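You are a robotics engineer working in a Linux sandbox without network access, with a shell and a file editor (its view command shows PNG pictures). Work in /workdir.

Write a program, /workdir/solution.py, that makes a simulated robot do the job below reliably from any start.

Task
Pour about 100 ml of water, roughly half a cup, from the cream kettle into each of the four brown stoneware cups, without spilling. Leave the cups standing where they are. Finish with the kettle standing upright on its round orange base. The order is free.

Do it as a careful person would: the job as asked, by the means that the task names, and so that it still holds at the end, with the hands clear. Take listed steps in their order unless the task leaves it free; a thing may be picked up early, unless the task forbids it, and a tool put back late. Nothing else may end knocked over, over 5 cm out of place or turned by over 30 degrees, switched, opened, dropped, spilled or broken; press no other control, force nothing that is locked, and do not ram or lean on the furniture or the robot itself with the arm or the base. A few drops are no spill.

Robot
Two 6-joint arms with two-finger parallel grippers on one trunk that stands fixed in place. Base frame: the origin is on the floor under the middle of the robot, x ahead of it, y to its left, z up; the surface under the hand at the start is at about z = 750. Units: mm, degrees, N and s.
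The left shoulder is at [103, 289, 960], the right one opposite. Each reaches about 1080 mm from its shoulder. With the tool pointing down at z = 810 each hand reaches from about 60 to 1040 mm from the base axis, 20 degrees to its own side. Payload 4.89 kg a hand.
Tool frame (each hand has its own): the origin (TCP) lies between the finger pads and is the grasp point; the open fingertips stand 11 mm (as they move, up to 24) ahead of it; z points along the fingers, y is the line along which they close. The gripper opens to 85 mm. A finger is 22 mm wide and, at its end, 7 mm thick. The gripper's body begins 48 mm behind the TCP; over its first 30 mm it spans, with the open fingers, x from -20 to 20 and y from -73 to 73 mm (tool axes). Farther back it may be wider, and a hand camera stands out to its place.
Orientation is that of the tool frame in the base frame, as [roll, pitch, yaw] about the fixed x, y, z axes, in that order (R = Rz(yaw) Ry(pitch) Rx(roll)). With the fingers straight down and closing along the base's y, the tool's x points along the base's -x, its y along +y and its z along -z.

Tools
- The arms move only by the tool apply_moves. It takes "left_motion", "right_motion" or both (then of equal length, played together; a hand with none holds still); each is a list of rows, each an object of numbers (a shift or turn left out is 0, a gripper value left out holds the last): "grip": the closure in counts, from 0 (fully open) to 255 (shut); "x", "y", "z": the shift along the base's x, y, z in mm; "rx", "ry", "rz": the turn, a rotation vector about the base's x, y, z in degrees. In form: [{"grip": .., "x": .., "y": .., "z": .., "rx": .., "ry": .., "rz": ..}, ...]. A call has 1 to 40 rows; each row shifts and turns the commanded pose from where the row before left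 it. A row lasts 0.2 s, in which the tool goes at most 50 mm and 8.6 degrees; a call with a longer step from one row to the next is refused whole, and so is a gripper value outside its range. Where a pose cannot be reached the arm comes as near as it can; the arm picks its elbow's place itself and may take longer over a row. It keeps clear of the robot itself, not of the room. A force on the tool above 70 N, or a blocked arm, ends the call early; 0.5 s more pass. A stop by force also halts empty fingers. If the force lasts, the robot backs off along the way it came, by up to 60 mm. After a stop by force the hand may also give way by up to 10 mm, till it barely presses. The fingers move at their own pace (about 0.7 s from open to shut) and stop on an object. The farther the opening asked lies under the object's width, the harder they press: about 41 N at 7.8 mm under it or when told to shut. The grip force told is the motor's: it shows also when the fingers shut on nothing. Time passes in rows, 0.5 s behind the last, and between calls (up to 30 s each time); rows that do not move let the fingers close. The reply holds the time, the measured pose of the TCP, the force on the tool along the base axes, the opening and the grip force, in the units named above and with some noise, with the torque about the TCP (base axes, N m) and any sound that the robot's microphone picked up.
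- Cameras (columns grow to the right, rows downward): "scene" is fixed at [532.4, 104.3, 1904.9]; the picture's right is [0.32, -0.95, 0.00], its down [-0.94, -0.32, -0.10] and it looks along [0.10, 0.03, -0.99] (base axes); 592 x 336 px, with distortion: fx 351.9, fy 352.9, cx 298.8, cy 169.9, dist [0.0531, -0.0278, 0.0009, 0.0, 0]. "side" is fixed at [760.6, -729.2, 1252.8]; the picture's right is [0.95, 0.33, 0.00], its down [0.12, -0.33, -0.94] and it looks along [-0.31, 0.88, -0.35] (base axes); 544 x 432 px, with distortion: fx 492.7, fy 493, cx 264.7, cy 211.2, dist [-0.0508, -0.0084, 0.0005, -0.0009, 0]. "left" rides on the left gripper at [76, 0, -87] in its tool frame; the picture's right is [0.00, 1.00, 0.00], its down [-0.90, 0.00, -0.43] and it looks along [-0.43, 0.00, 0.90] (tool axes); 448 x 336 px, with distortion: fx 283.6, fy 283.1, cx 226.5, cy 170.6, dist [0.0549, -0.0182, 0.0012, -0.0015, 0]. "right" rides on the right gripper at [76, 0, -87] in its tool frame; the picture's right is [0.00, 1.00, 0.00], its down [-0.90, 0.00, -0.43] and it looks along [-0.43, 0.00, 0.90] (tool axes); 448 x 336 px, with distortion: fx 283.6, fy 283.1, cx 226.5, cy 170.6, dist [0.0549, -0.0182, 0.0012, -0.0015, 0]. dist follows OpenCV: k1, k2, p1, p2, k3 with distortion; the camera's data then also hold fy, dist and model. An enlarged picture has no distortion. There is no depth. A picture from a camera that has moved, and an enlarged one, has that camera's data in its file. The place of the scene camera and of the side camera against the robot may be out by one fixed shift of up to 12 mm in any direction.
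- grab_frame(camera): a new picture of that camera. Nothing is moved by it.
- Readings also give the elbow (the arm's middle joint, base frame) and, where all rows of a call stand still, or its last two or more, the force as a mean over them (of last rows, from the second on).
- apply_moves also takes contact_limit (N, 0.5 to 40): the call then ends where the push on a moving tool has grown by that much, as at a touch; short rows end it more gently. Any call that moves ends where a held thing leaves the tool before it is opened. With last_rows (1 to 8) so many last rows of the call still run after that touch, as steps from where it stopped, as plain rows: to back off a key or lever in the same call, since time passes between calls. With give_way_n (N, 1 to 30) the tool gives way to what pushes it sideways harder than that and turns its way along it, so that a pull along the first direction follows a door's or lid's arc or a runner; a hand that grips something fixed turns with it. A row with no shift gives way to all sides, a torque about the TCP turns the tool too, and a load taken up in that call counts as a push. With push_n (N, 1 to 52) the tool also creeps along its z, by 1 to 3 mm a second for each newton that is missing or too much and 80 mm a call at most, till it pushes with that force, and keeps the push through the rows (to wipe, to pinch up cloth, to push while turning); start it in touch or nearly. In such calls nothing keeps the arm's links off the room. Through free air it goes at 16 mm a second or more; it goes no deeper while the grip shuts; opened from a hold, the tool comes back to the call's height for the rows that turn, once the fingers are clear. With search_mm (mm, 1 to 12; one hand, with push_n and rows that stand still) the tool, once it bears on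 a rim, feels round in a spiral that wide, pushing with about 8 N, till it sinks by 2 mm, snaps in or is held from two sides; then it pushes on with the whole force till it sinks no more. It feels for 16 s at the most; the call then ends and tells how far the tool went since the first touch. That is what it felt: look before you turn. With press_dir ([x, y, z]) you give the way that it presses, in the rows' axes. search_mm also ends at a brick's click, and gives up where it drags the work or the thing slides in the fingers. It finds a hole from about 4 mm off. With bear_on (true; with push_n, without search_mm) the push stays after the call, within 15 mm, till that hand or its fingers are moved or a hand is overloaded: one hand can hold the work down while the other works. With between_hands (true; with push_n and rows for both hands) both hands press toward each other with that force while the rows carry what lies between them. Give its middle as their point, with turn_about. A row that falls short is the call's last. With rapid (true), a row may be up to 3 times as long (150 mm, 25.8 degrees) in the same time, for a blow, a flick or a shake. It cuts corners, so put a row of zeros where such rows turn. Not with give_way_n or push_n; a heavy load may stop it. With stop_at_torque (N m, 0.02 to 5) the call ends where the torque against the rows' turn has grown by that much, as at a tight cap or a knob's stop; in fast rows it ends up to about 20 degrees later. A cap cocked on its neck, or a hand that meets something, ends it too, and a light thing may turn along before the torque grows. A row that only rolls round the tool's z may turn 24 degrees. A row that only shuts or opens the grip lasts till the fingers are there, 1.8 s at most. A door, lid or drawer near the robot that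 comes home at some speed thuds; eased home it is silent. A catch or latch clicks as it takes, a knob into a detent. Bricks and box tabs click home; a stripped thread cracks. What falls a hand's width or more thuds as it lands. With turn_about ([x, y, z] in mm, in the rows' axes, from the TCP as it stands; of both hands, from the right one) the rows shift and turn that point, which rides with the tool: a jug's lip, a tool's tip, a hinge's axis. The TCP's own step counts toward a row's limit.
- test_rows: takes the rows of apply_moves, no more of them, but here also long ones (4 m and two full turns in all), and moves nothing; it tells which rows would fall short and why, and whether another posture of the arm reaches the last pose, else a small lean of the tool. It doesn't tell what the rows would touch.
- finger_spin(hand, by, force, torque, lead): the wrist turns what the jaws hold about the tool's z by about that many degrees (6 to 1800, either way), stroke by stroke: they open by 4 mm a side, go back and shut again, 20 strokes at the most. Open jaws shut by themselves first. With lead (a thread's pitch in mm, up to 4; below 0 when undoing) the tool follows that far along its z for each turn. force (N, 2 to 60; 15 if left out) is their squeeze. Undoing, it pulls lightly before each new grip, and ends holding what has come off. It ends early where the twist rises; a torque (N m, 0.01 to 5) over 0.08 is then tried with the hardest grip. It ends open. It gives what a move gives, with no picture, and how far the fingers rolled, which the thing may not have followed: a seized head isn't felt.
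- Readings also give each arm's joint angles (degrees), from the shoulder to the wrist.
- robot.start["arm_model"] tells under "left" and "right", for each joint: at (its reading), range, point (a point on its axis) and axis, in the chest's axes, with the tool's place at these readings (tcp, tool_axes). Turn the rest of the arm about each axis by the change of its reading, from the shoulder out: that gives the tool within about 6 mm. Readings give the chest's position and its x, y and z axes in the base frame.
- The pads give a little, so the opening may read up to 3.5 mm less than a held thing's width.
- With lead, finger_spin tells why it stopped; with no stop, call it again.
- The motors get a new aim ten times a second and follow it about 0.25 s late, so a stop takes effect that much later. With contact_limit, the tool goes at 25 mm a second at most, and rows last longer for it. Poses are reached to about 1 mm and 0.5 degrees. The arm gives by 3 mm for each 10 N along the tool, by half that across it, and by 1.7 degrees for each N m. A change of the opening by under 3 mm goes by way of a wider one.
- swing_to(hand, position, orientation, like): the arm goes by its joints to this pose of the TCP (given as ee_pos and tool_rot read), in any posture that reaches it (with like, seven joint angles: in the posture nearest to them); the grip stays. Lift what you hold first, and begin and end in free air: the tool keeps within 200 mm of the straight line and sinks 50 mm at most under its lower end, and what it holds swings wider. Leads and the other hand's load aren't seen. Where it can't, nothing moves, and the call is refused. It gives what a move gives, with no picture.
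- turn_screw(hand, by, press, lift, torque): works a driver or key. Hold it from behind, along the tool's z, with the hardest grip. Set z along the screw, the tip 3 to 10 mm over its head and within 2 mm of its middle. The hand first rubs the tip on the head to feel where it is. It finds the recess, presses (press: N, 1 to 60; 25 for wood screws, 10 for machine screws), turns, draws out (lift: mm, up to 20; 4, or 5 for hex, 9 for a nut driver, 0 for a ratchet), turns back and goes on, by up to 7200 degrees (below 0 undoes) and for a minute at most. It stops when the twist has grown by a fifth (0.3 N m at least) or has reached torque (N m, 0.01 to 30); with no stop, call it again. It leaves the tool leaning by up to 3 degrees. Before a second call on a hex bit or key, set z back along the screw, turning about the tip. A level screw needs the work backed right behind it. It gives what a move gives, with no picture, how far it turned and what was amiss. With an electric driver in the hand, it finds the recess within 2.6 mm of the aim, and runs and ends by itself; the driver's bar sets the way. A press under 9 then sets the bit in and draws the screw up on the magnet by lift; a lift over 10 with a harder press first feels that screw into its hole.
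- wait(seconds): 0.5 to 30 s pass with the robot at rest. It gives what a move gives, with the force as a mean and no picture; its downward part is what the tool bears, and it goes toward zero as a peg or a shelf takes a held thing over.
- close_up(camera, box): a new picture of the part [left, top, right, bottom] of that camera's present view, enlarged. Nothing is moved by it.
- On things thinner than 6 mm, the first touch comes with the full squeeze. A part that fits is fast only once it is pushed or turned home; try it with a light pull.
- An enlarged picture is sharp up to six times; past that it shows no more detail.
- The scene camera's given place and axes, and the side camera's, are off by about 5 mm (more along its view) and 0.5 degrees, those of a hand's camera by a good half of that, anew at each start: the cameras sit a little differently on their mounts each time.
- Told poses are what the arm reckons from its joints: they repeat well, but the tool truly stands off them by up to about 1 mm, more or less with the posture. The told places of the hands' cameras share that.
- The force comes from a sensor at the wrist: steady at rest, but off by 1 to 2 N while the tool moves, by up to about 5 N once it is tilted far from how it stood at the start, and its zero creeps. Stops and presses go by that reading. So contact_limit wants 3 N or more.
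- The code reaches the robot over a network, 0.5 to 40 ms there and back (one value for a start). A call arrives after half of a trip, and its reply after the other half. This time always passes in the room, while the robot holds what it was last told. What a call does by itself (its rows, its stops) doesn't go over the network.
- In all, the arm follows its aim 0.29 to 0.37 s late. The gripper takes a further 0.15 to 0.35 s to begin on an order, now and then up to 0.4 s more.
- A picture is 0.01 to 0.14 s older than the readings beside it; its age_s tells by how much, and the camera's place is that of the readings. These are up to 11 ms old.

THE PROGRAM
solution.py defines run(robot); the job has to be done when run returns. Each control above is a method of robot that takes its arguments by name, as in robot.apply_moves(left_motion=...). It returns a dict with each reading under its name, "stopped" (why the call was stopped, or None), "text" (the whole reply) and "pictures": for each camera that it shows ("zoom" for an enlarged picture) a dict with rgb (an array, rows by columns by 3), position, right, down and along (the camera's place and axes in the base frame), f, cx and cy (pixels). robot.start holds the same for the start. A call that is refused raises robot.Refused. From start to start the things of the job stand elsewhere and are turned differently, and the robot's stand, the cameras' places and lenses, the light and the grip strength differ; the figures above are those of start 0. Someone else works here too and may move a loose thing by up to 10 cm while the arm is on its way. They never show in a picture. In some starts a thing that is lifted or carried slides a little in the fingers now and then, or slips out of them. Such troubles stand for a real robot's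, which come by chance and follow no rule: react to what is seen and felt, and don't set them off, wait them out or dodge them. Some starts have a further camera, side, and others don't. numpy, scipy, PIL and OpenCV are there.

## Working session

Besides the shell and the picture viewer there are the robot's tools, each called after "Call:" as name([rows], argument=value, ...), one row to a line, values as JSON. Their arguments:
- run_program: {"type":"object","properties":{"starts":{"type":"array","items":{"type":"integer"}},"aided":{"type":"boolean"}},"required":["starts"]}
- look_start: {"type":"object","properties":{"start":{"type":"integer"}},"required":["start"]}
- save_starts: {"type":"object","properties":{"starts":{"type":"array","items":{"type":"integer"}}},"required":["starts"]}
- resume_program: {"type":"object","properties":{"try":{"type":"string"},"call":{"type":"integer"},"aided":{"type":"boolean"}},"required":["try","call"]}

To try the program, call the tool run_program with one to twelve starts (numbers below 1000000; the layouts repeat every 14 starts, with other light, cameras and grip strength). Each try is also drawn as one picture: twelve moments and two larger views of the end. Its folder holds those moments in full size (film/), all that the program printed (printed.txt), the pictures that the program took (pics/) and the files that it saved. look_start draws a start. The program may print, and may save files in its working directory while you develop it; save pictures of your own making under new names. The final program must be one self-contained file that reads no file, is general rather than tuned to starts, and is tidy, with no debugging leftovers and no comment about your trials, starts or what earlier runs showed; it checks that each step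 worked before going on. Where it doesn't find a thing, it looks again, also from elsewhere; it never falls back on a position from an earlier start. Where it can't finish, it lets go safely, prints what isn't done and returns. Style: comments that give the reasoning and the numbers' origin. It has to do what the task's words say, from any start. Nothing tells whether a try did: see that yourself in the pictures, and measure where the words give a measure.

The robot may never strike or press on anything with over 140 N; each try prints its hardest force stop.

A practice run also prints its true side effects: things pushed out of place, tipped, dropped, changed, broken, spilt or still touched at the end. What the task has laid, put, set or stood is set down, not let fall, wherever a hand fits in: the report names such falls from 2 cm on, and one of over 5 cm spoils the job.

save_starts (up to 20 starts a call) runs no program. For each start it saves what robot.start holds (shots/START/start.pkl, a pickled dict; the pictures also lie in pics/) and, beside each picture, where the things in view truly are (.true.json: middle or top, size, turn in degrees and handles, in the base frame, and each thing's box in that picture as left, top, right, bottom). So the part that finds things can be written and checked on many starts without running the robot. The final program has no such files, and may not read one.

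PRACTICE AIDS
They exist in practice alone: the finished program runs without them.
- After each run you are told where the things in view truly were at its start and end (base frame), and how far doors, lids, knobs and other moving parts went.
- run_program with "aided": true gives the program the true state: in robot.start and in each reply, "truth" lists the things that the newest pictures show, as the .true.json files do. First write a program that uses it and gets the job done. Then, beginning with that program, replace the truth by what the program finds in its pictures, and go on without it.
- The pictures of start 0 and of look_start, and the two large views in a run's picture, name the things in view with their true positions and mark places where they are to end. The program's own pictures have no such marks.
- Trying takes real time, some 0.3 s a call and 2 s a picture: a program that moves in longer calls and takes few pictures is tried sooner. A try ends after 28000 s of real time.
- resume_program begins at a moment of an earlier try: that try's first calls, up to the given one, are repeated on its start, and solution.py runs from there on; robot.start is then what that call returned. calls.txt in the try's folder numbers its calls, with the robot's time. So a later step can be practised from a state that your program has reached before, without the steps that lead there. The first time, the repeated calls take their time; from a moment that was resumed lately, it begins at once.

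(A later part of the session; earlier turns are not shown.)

View /workdir/runs/016_start38/film.png

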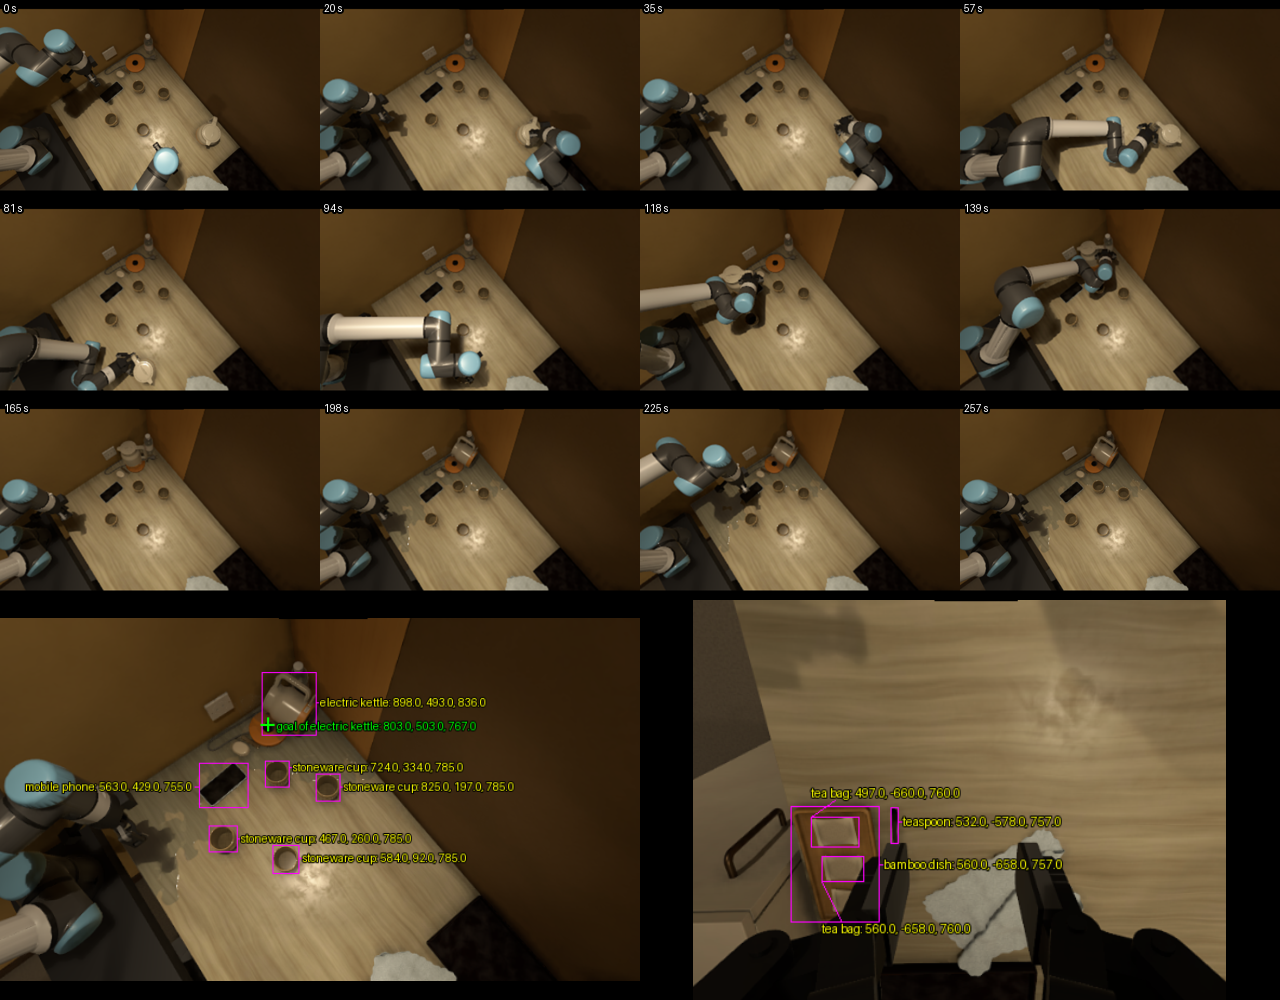

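```bash
cd /workdir && cat mk.sh && cat src/a_geom.py src/c_arm.py
```

```text
cd /workdir; cat src/a_geom.py src/b_vision.py src/c_arm.py src/d_plan.py src/e_job.py > final.py; cat final.py $1 > solution.py
"""Pour 100 ml from the kettle into each of four cups, then stand it on its base.

The kettle is too wide for the jaws, and a pinch on the sides of its handle cannot
bear its moment (13 N at 94 mm).  So the hand comes from the side, with one finger
through the handle's loop, and the pads' edges carry the moment.  What stays in a
tilted kettle depends on the tilt alone, so portions are dosed by angle; the water
line, seen by the hand's camera, checks each portion and corrects the next.

Units: mm, degrees, N, ml.  Poses are 4 x 4 matrices in the robot's base frame.
"""
import itertools

import cv2
import numpy as np
from scipy import ndimage
from scipy.optimize import least_squares
from scipy.spatial.transform import Rotation

DESK_Z = 750.0                      # given with the robot
CUP_COUNT, PORTION = 4, 100.0       # given with the task

# Sizes of the things, measured in enlarged pictures.  The kettle's frame has its
# origin in the middle of its foot, x toward the spout and z up.
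BODY_R, NECK_R, SEAM_R, LID_Z = 61.0, 50.0, 43.5, 147.0
LIP = np.array([70.0, 0.0, 136.0])  # where the water leaves the spout
BAR_X, GRIP_Z = -94.0, 106.0        # the hold on the handle's bar, 16 thick and 22 wide
CUP_R, RIM_R, INSIDE_R, CUP_H = 38.0, 35.5, 33.0, 71.0
BASE_R, BASE_H, POST_H = 69.0, 16.0, 13.0
CARRY_Z = DESK_Z + CUP_H + 65.0     # the foot passes over the cups even if it droops by 50


class Trouble(Exception):
    """A step did not work; the text says which."""


# ---------------------------------------------------------------- geometry

def shift(x=0.0, y=0.0, z=0.0):
    """The pose that shifts by a vector; of lists of values, a stack of poses."""
    vector = np.transpose(np.broadcast_arrays(x, y, z))
    pose = np.tile(np.eye(4), (*vector.shape[:-1], 1, 1))
    pose[..., :3, 3] = vector
    return pose


def turn(x=0.0, y=0.0, z=0.0):
    """The same for a turn by a rotation vector."""
    pose = shift(x, y, z)
    pose[..., :3, :3] = Rotation.from_rotvec(pose[..., :3, 3], degrees=True).as_matrix()
    pose[..., :3, 3] = 0
    return pose


def turn_of(pose):
    return Rotation.from_matrix(pose[..., :3, :3]).as_rotvec(degrees=True)


def place(pose, points):
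    """Points of a pose's frame (or of a stack of poses) in the frame above it."""
    points = np.asarray(points, float)
    if points.ndim == 1:
        return pose[..., :3, :3] @ points + pose[..., :3, 3]
    return points @ np.swapaxes(pose[..., :3, :3], -1, -2) + pose[..., None, :3, 3]


def bearing(vector):
    return np.degrees(np.arctan2(vector[1], vector[0]))


def length(vectors):
    return np.linalg.norm(vectors, axis=-1)


def apart(pose, other):
    return length(pose[:3, 3] - other[:3, 3])


def circle(radius, z, count):
    angle = np.linspace(0, 2 * np.pi, count, endpoint=False)
    return np.column_stack([radius * np.cos(angle), radius * np.sin(angle), np.full(count, z)])


def standing(xy, yaw, z=DESK_Z):
    """The pose of an upright thing."""
    return shift(xy[0], xy[1], z) @ turn(z=yaw)


def hand_facing(heading, pitch):
    """The tool turned toward `heading` and `pitch` under the level, camera underneath."""
    return turn(z=heading) @ turn(y=90 + pitch)


def handle_grip(side):
    """The tool in the kettle's frame; side +1 has the spout to the hand's left.

    At 40 degrees the pads cross the bar over 29 mm, lever enough for the kettle's
    moment, the wrist stays above the cups and the knuckle just clears the neck.
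    At this height the inner finger passes right under the handle's top.
    """
    return shift(BAR_X, 6.0 * side, GRIP_Z) @ hand_facing(-90 * side, 40.0)


def drooping(side, slide, lean, sag):
    """How the kettle gives in the jaws, as a pose in its own frame.

    When the pads lose hold it slides down the sloping finger, and it leans as one edge
    of the handle's top hangs on that.  Its moment also pries weak jaws apart, so that it
    sags.  Drop and swivel follow from these three; the factors were fitted to pictures.
    """
    drop, swivel = 0.52 * slide + 0.6 * lean - 0.3 * sag, 0.6 + 0.7 * sag - 0.28 * slide
    return (shift(BAR_X, -slide * side, GRIP_Z - drop) @ turn(lean * side, sag, swivel * side)
            @ shift(-BAR_X, 0, -GRIP_Z))


# ---------------------------------------------------------------- the room and the arms

# The kettle's hull as points: foot, belly, shoulder, top, spout and handle.
HULL = np.vstack([circle(BODY_R, z, 16) for z in (0, 33, 66, 100)]
                 + [circle(NECK_R, LID_Z, 8), [LIP, (-102, 0, 140), (-102, 0, 30), (-90, 0, 12)]])
# The hand as balls (x, y, z in the tool's frame, radius): fingers, knuckles, body, camera.
HAND = np.array([(0, 15, 8, 17), (0, -15, 8, 17), (0, 38, -55, 27), (0, -38, -55, 27),
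                 (0, 0, -100, 50), (-30, 0, -130, 45), (0, 0, -170, 50), (82, 0, -100, 18)], float)
LINK_R = 60.0
TRUNK_X = 200.0     # hand and kettle stay ahead of the shoulders' housings
TOUCH = 6.5         # N: above the sensor's error, and half of what the kettle weighs


class Room:
    """The poses of the things, as last seen."""

    def __init__(self):
        self.desk = standing((0, 0), 0)
        self.corner = None          # of the desk, between the far and the left wall
        self.base = None
        self.kettle = None          # while it stands free
        self.cups = []

    def kettle_on_base(self):
        return self.kettle is not None and self.kettle[2, 3] > DESK_Z + BASE_H / 2

    def gap(self, points, but=()):
        """The distance of points from desk, walls and things, but for those that are listed."""
        def pillar(pose, radius, top):
            out, up = length(points[..., :2] - pose[:2, 3]) - radius, points[..., 2] - pose[2, 3] - top
            return np.where((out > 0) & (up > 0), np.hypot(out, up), np.maximum(out, up))

        things = [(self.desk, np.inf, 0), (self.base, BASE_R, BASE_H + POST_H),
                  (self.kettle, 105, LID_Z + 5), *((cup, CUP_R, CUP_H) for cup in self.cups)]
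        gaps = [pillar(*thing) for thing in things if all(thing[0] is not out for out in (None, *but))]
        if self.corner is not None:
            # A socket stands 10 out of the side wall.  The corner is kept clear as a
            # whole: it is too dark there to outline the clear bottle in it.
            beyond = place(np.linalg.inv(self.corner), points)
            gaps += [-beyond[..., 0], -beyond[..., 1] - 10, pillar(self.corner @ shift(-42, -68), 38, 190)]
        return np.min(gaps, axis=0)


def nearest(points, others):
    return length(points[..., :, None, :] - others[..., None, :, :]).min()


def timed(poses, step, swing):
    """Resamples a finely drawn path to rows of at most `step` mm and `swing` degrees.

    The speed rises and falls over four rows, so that the water does not slop.
    """
    spots, turns = poses[:, :3, 3], turn_of(poses[1:] @ np.linalg.inv(poses[:-1]))
    cost = np.maximum(length(np.diff(spots, axis=0)) / step, length(turns) / swing)
    clock = np.concatenate([[0], np.cumsum(cost + 1e-9)])
    pace = np.cumsum(np.convolve(np.ones(int(np.ceil(clock[-1]))), np.ones(4)))
    rows = []
    for at in np.interp(pace / pace[-1] * clock[-1], clock, np.arange(len(poses))):
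        i = min(int(at), len(poses) - 2)
        pose = turn(*turns[i] * (at - i)) @ poses[i]
        pose[:3, 3] = spots[i] + (spots[i + 1] - spots[i]) * (at - i)
        rows.append(pose)
    return np.array(rows)


def between(start, end, count=8):
    """The straight path from one pose to another."""
    rotation = turn_of(end @ np.linalg.inv(start))
    poses = np.array([turn(*rotation * t) @ start for t in np.linspace(0, 1, count)])
    poses[:, :3, 3] = np.linspace(start[:3, 3], end[:3, 3], count)
    return poses


class Arm:
    """One arm: what it can reach, and its motions."""

    # Link lengths, from the joints' points in robot.start["arm_model"].
    UPPER, FORE, ASIDE, WRIST, TOOL = 425.0, 392.0, 134.0, 100.0, 242.0

    def __init__(self, robot, name, room):
        self.robot, self.name, self.room = robot, name, room
        self.inward = -1 if name == "left" else 1       # the arms mirror each other
        model = robot.start["arm_model"][name]
        self.foot = np.add(robot.start["chest position"], model["point"][0])
        self.limits = np.delete(np.array(model["range"]), 2, axis=0)    # joint 3 is a blank
        self.note(robot.start)
        self.home = self.pose       # where the start's picture was taken
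        self.load = None            # the kettle's pose in the tool's frame while it is held
        self.side = None            # from which side it is held
        self.sides = (1, -1)        # from which sides it may be taken
        self.firm = False           # whether it has stayed where it was gripped
        self.other = None           # the other arm, which stands still while this one moves

    def note(self, reply):
        """Keeps the readings, the tool's pose and the middles of balls that cover the arm."""
        self.reply = reply
        self.pose = shift(*self.read("ee_pos"))
        self.pose[:3, :3] = Rotation.from_euler("xyz", self.read("tool_rot"), degrees=True).as_matrix()
        self.bulk = np.vstack([self.foot + (25, 0, 60), self.posture(self.pose[None])[2][0],
                               place(self.pose, [(0, 0, -40), (20, 0, -130)])])

    def read(self, what):
        return np.array(self.reply[f"{self.name}_{what}"], float)

    def posture(self, poses):
        """Joint angles (elbow up, as at the start), spare reach and the links as balls."""
        tool_x, tool_z = poses[:, :3, 0], poses[:, :3, 2]
        wrist = poses[:, :3, 3] - self.TOOL * tool_z
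        span = wrist - self.foot
        away = np.maximum(length(span[:, :2]), self.ASIDE + 1)
        pan = np.arctan2(span[:, 1], span[:, 0]) - np.arcsin(self.inward * self.ASIDE / away)
        out = np.column_stack([np.cos(pan), np.sin(pan), 0 * pan])
        up = np.array([0.0, 0.0, 1.0])
        across = np.cross(up, out)
        link = np.cross(tool_z, across)
        link /= length(link)[:, None] + 1e-9
        r, h = np.sum((span - self.WRIST * link) * out, 1), span[:, 2] - self.WRIST * link[:, 2]
        bend = np.arccos(np.clip((r * r + h * h - self.UPPER ** 2 - self.FORE ** 2)
                                 / (2 * self.UPPER * self.FORE), -1, 1))
        lean = np.arctan2(r, h) - np.arctan2(self.FORE * np.sin(bend),
                                             self.UPPER + self.FORE * np.cos(bend))
        nod = lean + bend + np.arctan2(link[:, 2], np.sum(link * out, 1))
        sway = np.arccos(np.clip(self.inward * np.sum(tool_z * across, 1), -1, 1))
        roll = np.arctan2(np.sum(np.cross(tool_x, link) * tool_z, 1), -np.sum(link * tool_x, 1))
        joints = np.column_stack([self.inward * pan, lean, bend, nod, sway, self.inward * roll])
        elbow = self.foot + self.UPPER * (out * np.sin(lean)[:, None] + up * np.cos(lean)[:, None])
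        end = self.foot + out * r[:, None] + up * h[:, None]
        balls = np.stack([elbow, (elbow + end) / 2, end, wrist - 1.15 * self.WRIST * link,
                          wrist - 15 * tool_z], axis=1)
        return np.degrees(joints), self.UPPER + self.FORE - np.hypot(r, h), balls

    def margin(self, poses, load=None, but=()):
        """The least room to spare along a path, in mm; under 0 it should not be played."""
        poses = np.asarray(poses)
        joints, reach, links = self.posture(poses)
        if np.any(np.abs(np.diff(joints[:, 5])) > 180):     # the last joint would pass its stop
            return -np.inf
        spare = np.minimum(joints - self.limits[:, 0], self.limits[:, 1] - joints)
        hand = place(poses, HAND[:, :3])
        # A degree of a joint counts as 4 mm.  What is taken off each gap covers the cameras' error.
        margins = [4 * (spare.min() - 2), reach.min() - 6, self.room.gap(links, but).min() - LINK_R - 15,
                   (self.room.gap(hand, but) - HAND[:, 3]).min() - 6, hand[..., 0].min() - TRUNK_X,
                   nearest(np.hstack([hand, links]), self.other.bulk) - 2 * LINK_R - 15]
        if load is not None:
            hull = place(poses @ load, HULL)
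            margins += [self.room.gap(hull, but).min() - 5, hull[..., 0].min() - TRUNK_X,
                        nearest(hull, links) - LINK_R, nearest(hull, self.other.bulk) - LINK_R]
        return min(margins)

    def routes(self, goal):
        """Smooth paths to a pose, direct or by a waypoint, turning either way round."""
        start = self.pose
        pivot = np.zeros(3) if self.load is None else place(self.load, (0, 0, 0))
        first, last = place(start, pivot), place(goal, pivot)
        yaw = (bearing(goal[:, 1]) - bearing(start[:, 1]) + 180) % 360 - 180
        rest = turn_of(np.linalg.inv(turn(z=yaw) @ start) @ goal)
        top = max(first[2], last[2])
        vias = [((first + last) / 2, 0.5, 0.5)]
        for x, y, rise, shares in itertools.product(
                (450, 570, 690), (150, 300, 450), (0, 100),
                ((0.5, 0.5), (0.15, 0.85), (0, 0.6), (0.4, 1), (0, 1))):
            vias.append(((x, self.foot[1] + self.inward * y, top + rise), *shares))
        for (via, early, late), spin in itertools.product(vias, (yaw, yaw - np.copysign(360, yaw))):
            knots = np.array([(*first, 0), (*via, early), (*via, late), (*last, 1)])
            legs = np.maximum(length(np.diff(knots[:, :3], axis=0)), 5 * abs(spin) * np.diff(knots[:, 3]))
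            yield legs.sum(), (knots, legs, spin, rest, pivot)

    def draw(self, knots, legs, spin, rest, pivot):
        """The poses along one of the routes."""
        clock = np.concatenate([[0], np.cumsum(legs + 1e-6)])
        at = np.linspace(-0.07, 1.07, 72) * clock[-1]
        line = np.column_stack([np.interp(at, clock, column) for column in knots.T])
        line = ndimage.uniform_filter1d(line, 9, axis=0, mode="nearest")    # rounds the corners
        poses = np.tile(np.eye(4), (len(line), 1, 1))
        poses[:, :3, :3] = (Rotation.from_rotvec(line[:, 3:] * (0, 0, spin), degrees=True).as_matrix()
                            @ self.pose[:3, :3]
                            @ Rotation.from_rotvec(line[:, 3:] * rest, degrees=True).as_matrix())
        poses[:, :3, 3] = line[:, :3] - poses[:, :3, :3] @ pivot
        return poses

    def route(self, goal):
        """The shortest path to a pose that is no tighter than its ends, or None."""
        need = min(10, self.margin([self.pose], self.load) - 3, self.margin([goal], self.load) - 3)
        for _, way in sorted(self.routes(goal), key=lambda found: found[0]):
            poses = self.draw(*way)
            if self.margin(poses, self.load) >= need:
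                return poses
        return None

    def travel(self, goal):
        poses = self.route(goal)
        if poses is None:
            raise Trouble("there is no free way for the arm")
        self.follow(timed(poses, *((48, 8.4) if self.load is None else (35, 7))))

    def send(self, rows, **options):
        self.note(self.robot.apply_moves(**{f"{self.name}_motion": rows}, **options))
        return self.reply["stopped"]

    def play(self, poses, **options):
        """Plays one row for each pose; gives the reason if it was stopped on the way.

        Rows count from the measured pose, which makes up for the arm's give under its load.
        """
        steps = [(*(pose[:3, 3] - before[:3, 3]), *turn_of(pose @ np.linalg.inv(before)))
                 for before, pose in zip([self.pose, *poses], poses)]
        rows = [dict(zip(("x", "y", "z", "rx", "ry", "rz"), map(float, step))) for step in steps]
        for begin in range(0, len(rows), 40):
            stopped = self.send(rows[begin:begin + 40], **options)
            if stopped:
                return stopped
        return None

    def follow(self, poses, **options):
        stopped = self.play(poses, **options)
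        if stopped:
            raise Trouble(stopped)
        if apart(self.pose, poses[-1]) > 10:        # the kettle's weight bends the arm by 4 mm
            raise Trouble(f"the {self.name} arm fell short of its aim")

    def line(self, goal, step, **options):
        self.follow(timed(between(self.pose, goal), step, 5), **options)

    def feel(self, goal, force=TOUCH):
        """Goes slowly toward a pose; tells whether it touched something on the way."""
        return bool(self.play(timed(between(self.pose, goal), 4, 5), contact_limit=force))

    def jaws(self, closure):
        self.send([{"grip": closure}])

    def has_handle(self):
        """The bar reads 14.5 between the pads; when it pries them apart, its weight tells."""
        return 11 < self.read("grip_width") < (28 if self.read("wrist_force")[2] < -5 else 21)
```

```bash
cd /workdir && cat src/e_job.py
```

```text
# ---------------------------------------------------------------- the job

# True outlines score from about 0.55 up, chance ones under 0.4; from close by, both 0.1 more.
SEEN, SEEN_CLOSE = 0.45, 0.56
# Half open is 43 mm, for the handle's width; ajar is 31, so that a finger fits behind the bar.
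OPEN, HALF_OPEN, AJAR, SHUT = 0, 128, 160, 255
# What has run out of the filled kettle at a tilt, and a cup's content against the height
# of its water line; both were measured by pouring.
TILTS, POURED = (41.5, 62, 70, 86), (0, 316, 421, 580)
ML_PER_MM, EMPTY_Z = 3.55, 12.0
CLOSE_ENOUGH = 10.0                 # ml; a smaller top-up is lost in the tilt's own error
SLID = 7.5                          # mm: a third of the way off the fingertips
# Where the hands wait, out of the scene camera's way; the left has further spots to look from.
RESTS = {"left": [(360, 330), (400, -100), (560, 330), (560, -60)], "right": [(330, -480)]}
REST_Z = 1090.0


def tilt_for(amount, brink):
    """The tilt at which so much has run out of a kettle that begins to run at `brink`."""
    return np.interp(np.interp(brink, TILTS, POURED) + amount, POURED, TILTS)


class Job:
    def __init__(self, robot):
        self.robot, self.room = robot, Room()
        self.left, self.right = Arm(robot, "left", self.room), Arm(robot, "right", self.room)
        self.left.other, self.right.other = self.right, self.left
        self.errors = {camera: np.zeros(3) for camera in ("scene", "left", "right")}
        self.overview = None            # the last survey's picture
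        self.stale = True               # whether the room has to be surveyed
        self.water = [0.0] * CUP_COUNT  # what each cup was last seen to hold
        self.brink = TILTS[0]           # the tilt beyond which more water runs

    # -- looking

    def camera(self, arm=None):
        """A view that has a camera's present place, but the picture from the start."""
        if arm is None:
            return View(self.robot.start["pictures"]["scene"], self.errors["scene"])
        view, moved = View(self.robot.start["pictures"][arm.name], 0), arm.pose @ np.linalg.inv(arm.home)
        view.eye, view.axes = place(moved, view.eye), view.axes @ moved[:3, :3].T
        return view

    def look(self, arm=None, point=None, radius=0):
        """A new view from a hand's camera or the scene's; enlarged, if a point is given."""
        name = arm.name if arm else "scene"
        error = arm.pose[:3, :3] @ self.errors[name] if arm else self.errors[name]
        if point is None:
            return View(self.robot.grab_frame(camera=name)["pictures"][name], error)
        camera = self.camera(arm)
        half = radius * camera.picture["f"] / length(point - camera.eye)
        middle = np.clip(camera.pixels(point), half, camera.size - half)
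        box = [int(edge) for edge in (*(middle - half), *(middle + half))]
        return View(self.robot.close_up(camera=name, box=box)["pictures"]["zoom"], error)

    def look_at_desk(self):
        """The scene camera's view of the desk, three times enlarged: a rim is then 3 px wide."""
        camera, tiles = self.camera(), []
        desk = np.array([(x, y, DESK_Z) for x in range(380, 1080, 20) for y in range(-340, 660, 20)])
        ninths = {tuple(cell) for cell in camera.pixels(desk) * 3 // camera.size}
        for cell in sorted(ninths & set(itertools.product(range(3), repeat=2))):
            corners = np.add(cell, [[0], [1]]) * camera.size / 3 + [[-4], [4]]
            box = np.clip(corners, 0, camera.size).astype(int).ravel().tolist()
            tiles.append(self.robot.close_up(camera="scene", box=box)["pictures"]["zoom"])
        self.overview = View(stitch(camera.picture, tiles, 3), self.errors["scene"])
        return self.overview

    def rest(self, arm, number=0):
        spot = RESTS[arm.name][number]
        if arm.load is None:
            arm.travel(shift(*spot, REST_Z) @ hand_facing(0, 90))
        else:
            for kettle in best(arm, stand_options(arm, standing(spot, 0, CARRY_Z), 30))[:1]:
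                arm.travel(kettle @ np.linalg.inv(arm.load))

    def tour(self):
        """Views of the desk for as long as they are asked for, with the arm elsewhere each time."""
        self.rest(self.right)
        for number in range(len(RESTS["left"])):
            self.rest(self.left, number)
            yield self.look_at_desk()
            yield self.look(self.left)

    def survey(self):
        """Finds the walls, the base, the cups and the kettle anew."""
        middle, reach = standing((690, 110), 0), (350, 510)
        finders = {"corner": lambda view: seek(corner_score, view, standing((1000, 600), 0), 180, 3)}
        # Once the kettle is on the base it hides that, and the hand's camera sees to it.
        if not self.room.kettle_on_base():
            finders["base"] = lambda view: seek(base_score, view, middle, reach, 3)
            if self.left.load is None:
                finders["kettle"] = lambda view: find_kettle(view, middle, reach)
        cups = []
        for view in self.tour():
            for name, finder in list(finders.items()):
                pose, score = finder(view)
                if score > SEEN:
                    setattr(self.room, name, pose)
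                    del finders[name]
            for cup, score in find_cups(view, middle, reach):
                if score > SEEN and len(cups) < CUP_COUNT and all(apart(cup, known) > 60 for known in cups):
                    cups.append(cup)
            if not finders and len(cups) == CUP_COUNT:
                break
        else:
            raise Trouble("not found: " + ", ".join([*finders] + ["a cup"] * (CUP_COUNT - len(cups))))
        if self.room.cups:      # each cup keeps its number, by the least moves
            self.room.cups = list(min(itertools.permutations(cups),
                                      key=lambda order: sum(map(apart, order, self.room.cups))))
        else:                   # far cups first: the early, shallow tilts leave the arm more reach
            self.room.cups = sorted(cups, key=lambda cup: -length(cup[:3, 3] - self.left.foot))
            self.calibrate()
        self.stale = False

    def calibrate(self):
        """Sets each hand's camera by its fingers, and the scene's by cups that a hand sees too."""
        misses = []
        for arm in (self.left, self.right):
            view = self.look(arm)
            error, score = mount_error(view, arm.pose)
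            if score > SEEN:
                self.errors[arm.name] = error
                view.eye = view.eye + arm.pose[:3, :3] @ error
            for cup in self.room.cups:
                seen, score = seek(cup_score, view, cup, 28)
                if score > SEEN_CLOSE:
                    misses.append(seen[:3, 3] - cup[:3, 3])
        if misses:
            self.errors["scene"] = np.median(misses, axis=0)
            self.overview.eye = self.overview.eye + self.errors["scene"]
            for pose in (self.room.corner, self.room.base, self.room.kettle, *self.room.cups):
                pose[:3, 3] += self.errors["scene"]

    def look_down_on_kettle(self, arm, side):
        for pose in lookouts(arm, self.room.kettle, side)[:3:2]:
            arm.travel(pose)
            view, kettle = self.look(arm), self.room.kettle
            if self.room.kettle_on_base():
                kettle = find_perch(view, self.room.base @ shift(z=BASE_H))
            kettle, score = find_kettle(view, kettle, 120)
            if score > SEEN:
                self.room.kettle = kettle
                return kettle
        raise Trouble("the kettle is not standing where it was")

    def look_past_kettle(self, score, pose, height, radius):
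        """A close view, by the loaded hand, of a cup or the base, and that thing's pose."""
        top = place(pose, (0, 0, height))
        for tool in views(self.left, top)[:7:6]:
            self.left.travel(tool)
            view = self.look(self.left, top, radius + 35)
            seen, likeness = seek(score, view, pose, 24)
            if likeness > SEEN_CLOSE:
                return view, seen
        raise Trouble("a cup or the base is not where it was")

    def look_at_load(self, arm):
        """Sees how the kettle hangs in the jaws, and gives its pose in the tool's frame."""
        if not arm.has_handle():
            raise Trouble("the kettle has left the jaws")
        load = np.linalg.inv(handle_grip(arm.side))
        sag = 1.2 + 1.9 * (arm.read("grip_width") - 14.8)   # the bar stands askew between the pads
        _, score, (_, slide, lean, sag) = fit(
            handle_score, self.look(arm),
            lambda x, *gives: arm.pose @ load @ shift(x) @ drooping(arm.side, *gives),
            range(-1, 4), range(-5, 24), range(-2, 22, 2), (sag - 1, sag, sag + 1))
        # A slide along the view is hard to see, but it comes with a degree of lean for each mm.
        if score < SEEN_CLOSE or (slide + lean) / 2 > SLID:
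            arm.firm = False
        if score < SEEN_CLOSE:
            return arm.load
        arm.load = load @ drooping(arm.side, slide, lean, 0)    # the sag goes when it is tilted
        return load @ drooping(arm.side, slide, lean, sag)

    # -- handling the kettle

    def take(self, arm, side):
        """Grips the handle and lifts the kettle, unless it is found to need a new plan."""
        grip = handle_grip(side)
        arm.jaws(AJAR)
        kettle = self.look_down_on_kettle(arm, side)
        if handling_margin(arm, kettle, np.linalg.inv(grip)) < TIGHT:
            return
        arm.travel(kettle @ shift(20, 0, 70) @ grip @ BACK_OFF)
        try:
            arm.line(kettle @ grip @ BACK_OFF, 5, contact_limit=TOUCH)
            seen, score, _ = fit(handle_score, self.look(arm), lambda x, y: kettle @ shift(x, y),
                                 range(-8, 9), range(-16, 17))
            if score < SEEN_CLOSE or apart(seen, kettle) > 14:
                raise Trouble("the handle is not before the fingers")
            # 2 mm outward the knuckle has as much room at the belly as the pad at the bar.
            # A brush in the last few mm is no reason to give up: the finger is through.
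            entered = seen @ shift(-2) @ grip
            arm.feel(entered)
            if apart(arm.pose, entered) > 5:
                raise Trouble("the fingers do not get into the handle")
            arm.jaws(SHUT)
            if not arm.has_handle():
                raise Trouble("the jaws did not close on the handle")
        except Trouble:
            self.withdraw(arm)
            raise
        arm.side, arm.load, arm.firm, self.room.kettle = side, np.linalg.inv(grip), True, None
        arm.line(shift(z=CARRY_Z - kettle[2, 3]) @ arm.pose, 12)

    def withdraw(self, arm):
        """Takes the fingers out of the handle and up over the lid."""
        arm.jaws(AJAR)
        arm.load = None
        arm.line(arm.pose @ BACK_OFF, 10)
        arm.line(shift(z=70) @ arm.pose, 25)

    def touch_down(self, arm, kettle):
        """Lowers the kettle, level, onto a pose; gives the height over that at which it bears."""
        down = kettle @ np.linalg.inv(self.look_at_load(arm))
        arm.line(shift(z=arm.pose[2, 3] - down[2, 3]) @ down, 10)
        # The foot's height in the hand is known to 5 mm, and arm and grip each give by 4.
        # 10 N is enough to level the kettle, and to make its socket slip over the post.
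        touched = arm.feel(shift(z=-14) @ down, 10)
        height = arm.pose[2, 3] - down[2, 3]
        if not touched or height > 30:
            raise Trouble("the kettle does not come down where it should")
        return height

    def set_down(self, arm, kettle, misses=((0, 0),)):
        """Stands the kettle at a pose; while it bears too high, it tries beside that."""
        arm.travel(shift(z=CARRY_Z - kettle[2, 3]) @ kettle @ np.linalg.inv(arm.load))
        heights = {}
        for miss in misses:
            heights[miss] = self.touch_down(arm, kettle @ shift(*miss))
            if heights[miss] < 5:
                break
            arm.line(shift(z=18) @ arm.pose, 8)
        else:
            self.touch_down(arm, kettle @ shift(*min(heights, key=heights.get)))
        self.room.kettle = kettle
        self.withdraw(arm)

    def put_aside(self, arm):
        """Stands the kettle on bare desk, so that the left hand can take it from there."""
        spots = [(x, y) for x in range(400, 900, 60) for y in range(-220, 400, 60)]
        options = [option for spot in spots if is_bare(self.overview, spot)
                   for option in stand_options(arm, standing(spot, 0), 30)]
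        for kettle in best(arm, options):
            if (arm is self.left and arm.side in arm.sides) or self.within_left_reach(kettle):
                return self.set_down(arm, kettle)
        raise Trouble("there is no free place for the kettle")

    def within_left_reach(self, kettle):
        """Whether the left hand could take the kettle with ease once the right has gone."""
        bulk, self.right.bulk = self.right.bulk, self.right.bulk[:1]    # its shoulder stays
        margin, _ = easier_side(self.left, kettle)
        self.right.bulk = bulk
        return margin > AMPLE

    def swing_round(self):
        """Turns the kettle where it stands, since no hand has room beside its handle."""
        arm, angle = max(itertools.product((self.left, self.right), (-70, 70)),
                         key=lambda way: swing_margin(way[0], self.room.kettle, way[1]))
        self.rest(arm.other)
        arm.jaws(HALF_OPEN)
        kettle = self.look_down_on_kettle(arm, arm.inward)
        if swing_margin(arm, kettle, angle) < TIGHT:
            raise Trouble("no hand has room at the kettle's handle")
        poses, clear = swinging(kettle, angle), shift(z=-80)
        arm.travel(poses[0] @ clear)
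        try:
            arm.line(poses[0], 5, contact_limit=TOUCH)
            arm.jaws(SHUT)
            arm.follow(timed(poses, 5, 3), contact_limit=20)    # twice the desk's friction
        finally:
            arm.jaws(HALF_OPEN)
            arm.line(arm.pose @ clear, 10)
        self.room.kettle = kettle @ turn(z=angle)               # the next look checks this
        self.rest(self.right)

    def hold(self):
        """Ends with the kettle firm in the left hand, the only one that reaches the base."""
        for _ in range(6):
            if self.left.load is not None:
                self.look_at_load(self.left)
                if self.left.firm and self.left.side in self.left.sides:
                    return
                self.put_aside(self.left)
            (margin, side), arm = easier_side(self.left, self.room.kettle), self.left
            if margin < 8:
                self.rest(self.left)
                if easier_side(self.right, self.room.kettle)[0] > margin:
                    (margin, side), arm = easier_side(self.right, self.room.kettle), self.right
            if margin < TIGHT:
                self.swing_round()
                continue
            self.take(arm, side)
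            if arm is self.right:
                if arm.load is not None:
                    self.put_aside(arm)
                self.rest(arm)
        raise Trouble("the kettle does not stay firm in the hand")

    def recover(self):
        """After a trouble: hands over the things, a held kettle upright, and the room seen anew."""
        for arm in (self.left, self.right):
            arm.note(self.robot.wait(seconds=0.5))
            if arm.load is not None and not arm.has_handle():
                self.withdraw(arm)
            if arm.load is not None:
                kettle = arm.pose @ arm.load
                upright = standing(place(kettle, (0, 0, GRIP_Z)), bearing(kettle[:, 1]) - 90, CARRY_Z)
                arm.line(upright @ np.linalg.inv(arm.load), 15)
        if self.right.load is not None:
            self.put_aside(self.right)

    # -- the steps

    def pour(self, number, amount, watched):
        """Pours about so much; if `watched`, only when the scene camera has the cup in place."""
        arm, cup = self.left, self.room.cups[number]
        # 13 degrees short of the brink nothing runs, even from a kettle that sags.
        ready, end = self.brink - 13, tilt_for(amount, self.brink)
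        if end > 85:
            raise Trouble("the kettle is nearly empty")
        # A slide would take the lip some 20 mm sideways, so the aim is set against that.
        allowance = shift(0, -8 * arm.side, -3)
        load = arm.load @ allowance
        for heading in best(arm, pour_options(arm, load, cup, ready, end))[:12]:
            down = lowering(cup, heading, ready) @ np.linalg.inv(load)
            if arm.route(down[0]) is not None:
                break
        else:
            arm.sides = (-arm.side,)
            raise Trouble("there is no room to pour with the hand on this side of the handle")
        arm.travel(down[0])
        try:
            arm.follow(timed(down, 5, 3), contact_limit=TOUCH)
            rim = place(cup, (0, 0, CUP_H))
            if watched and seek(cup_score, self.look(None, rim, 120), cup, 10)[1] < SEEN:
                return False
            self.look_at_load(arm)
            if not arm.firm:
                return False
            self.water[number] = max(self.water[number], 30)    # less lies out of sight
            self.tip(lambda tilt: pouring(cup, heading, tilt) @ np.linalg.inv(arm.load @ allowance),
                     ready, end)
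            return True
        finally:
            arm.line(down[0], 20)

    def tip(self, tool_at, ready, end):
        """Tilts by a degree a row up to the brink, then by 0.4 (30 ml a second), and back."""
        arm = self.left
        tilts = [*np.arange(ready, self.brink - 1, 1.0), *np.arange(self.brink - 1, end, 0.4)]
        arm.line(tool_at(ready), 5)
        try:
            arm.follow([tool_at(tilt) for tilt in tilts + [end] * 13])      # 3 s let the stream die
        finally:
            self.brink = max(self.brink, np.degrees(np.arcsin(-(arm.pose @ arm.load)[2, 0])))
            arm.follow(timed(between(arm.pose, tool_at(ready)), 20, 2.5))

    def fill(self, number):
        """Pours into a cup till its water line shows the portion."""
        hidden = False
        for _ in range(8):
            self.hold()
            before = self.room.cups[number]
            view, cup = self.look_past_kettle(rim_score, before, CUP_H, CUP_R)
            self.room.cups[number] = cup
            height, score = water_line(view, cup)
            if score > SEEN:
                self.water[number] = ML_PER_MM * (height - EMPTY_Z)
            missing = PORTION - self.water[number]
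            if missing < CLOSE_ENOUGH:
                return
            # Water cannot be taken back, so the pour that first finds the brink stays short.
            amount = missing - 25 if self.brink == TILTS[0] else missing
            # A cup that the scene camera missed but that has not moved was behind the arm.
            hidden = not self.pour(number, amount, watched=not hidden or apart(cup, before) > 5)
        raise Trouble("a cup does not show its portion")

    def seat(self):
        """Stands the kettle on its base, and sees from above that it is centred and down."""
        self.hold()
        _, self.room.base = self.look_past_kettle(base_score, self.room.base, BASE_H, BASE_R)
        top = self.room.base @ shift(z=BASE_H)
        kettles = best(self.left, stand_options(self.left, top, 6))
        if not kettles:
            self.left.sides = (-self.left.side,)
            raise Trouble("there is no room at the base with the hand on this side of the handle")
        # The socket finds the post from 5 mm off.  Sideways the hand's camera errs most.
        misses = (0, 0), (0, 6), (0, -6), (-6, 0), (6, 0), (0, 11), (0, -11)
        self.set_down(self.left, kettles[0], misses)
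        kettle = self.look_down_on_kettle(self.left, self.left.side)
        if kettle[2, 3] > top[2, 3] + 1 or apart(kettle, top) > 12:
            raise Trouble("the kettle is not seated on its base")

    def persist(self, step, *arguments):
        """Does a step; after a trouble it gets clear, looks round and tries again."""
        for _ in range(4):
            try:
                if self.stale:
                    self.recover()
                    self.survey()
                step(*arguments)
                return True
            except (Trouble, self.robot.Refused) as trouble:
                print(f"Trouble: {trouble}")
                self.stale = True
        return False

    def finish(self):
        """Leaves the kettle standing, if it is still held, and the hands clear."""
        try:
            self.recover()
            if self.left.load is not None:
                self.put_aside(self.left)
            self.rest(self.left)
            self.left.jaws(OPEN)
        except (Trouble, self.robot.Refused) as trouble:
            print(f"Not done: the hands are not clear ({trouble}).")


def run(robot):
    job = Job(robot)
    waiting = range(CUP_COUNT)
    for _ in range(2):      # a cup that gave trouble gets a second turn after the others
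        waiting = [number for number in waiting if not job.persist(job.fill, number)]
    seated = job.persist(job.seat)
    job.finish()
    for number, water in enumerate(job.water, 1):
        verdict = "Done" if abs(water - PORTION) < 2 * CLOSE_ENOUGH else "Not done"
        print(f"{verdict}: cup {number} holds about {water:.0f} ml.")
    print("Done: the kettle is on its base." if seated else "Not done: the kettle is not on its base.")
```

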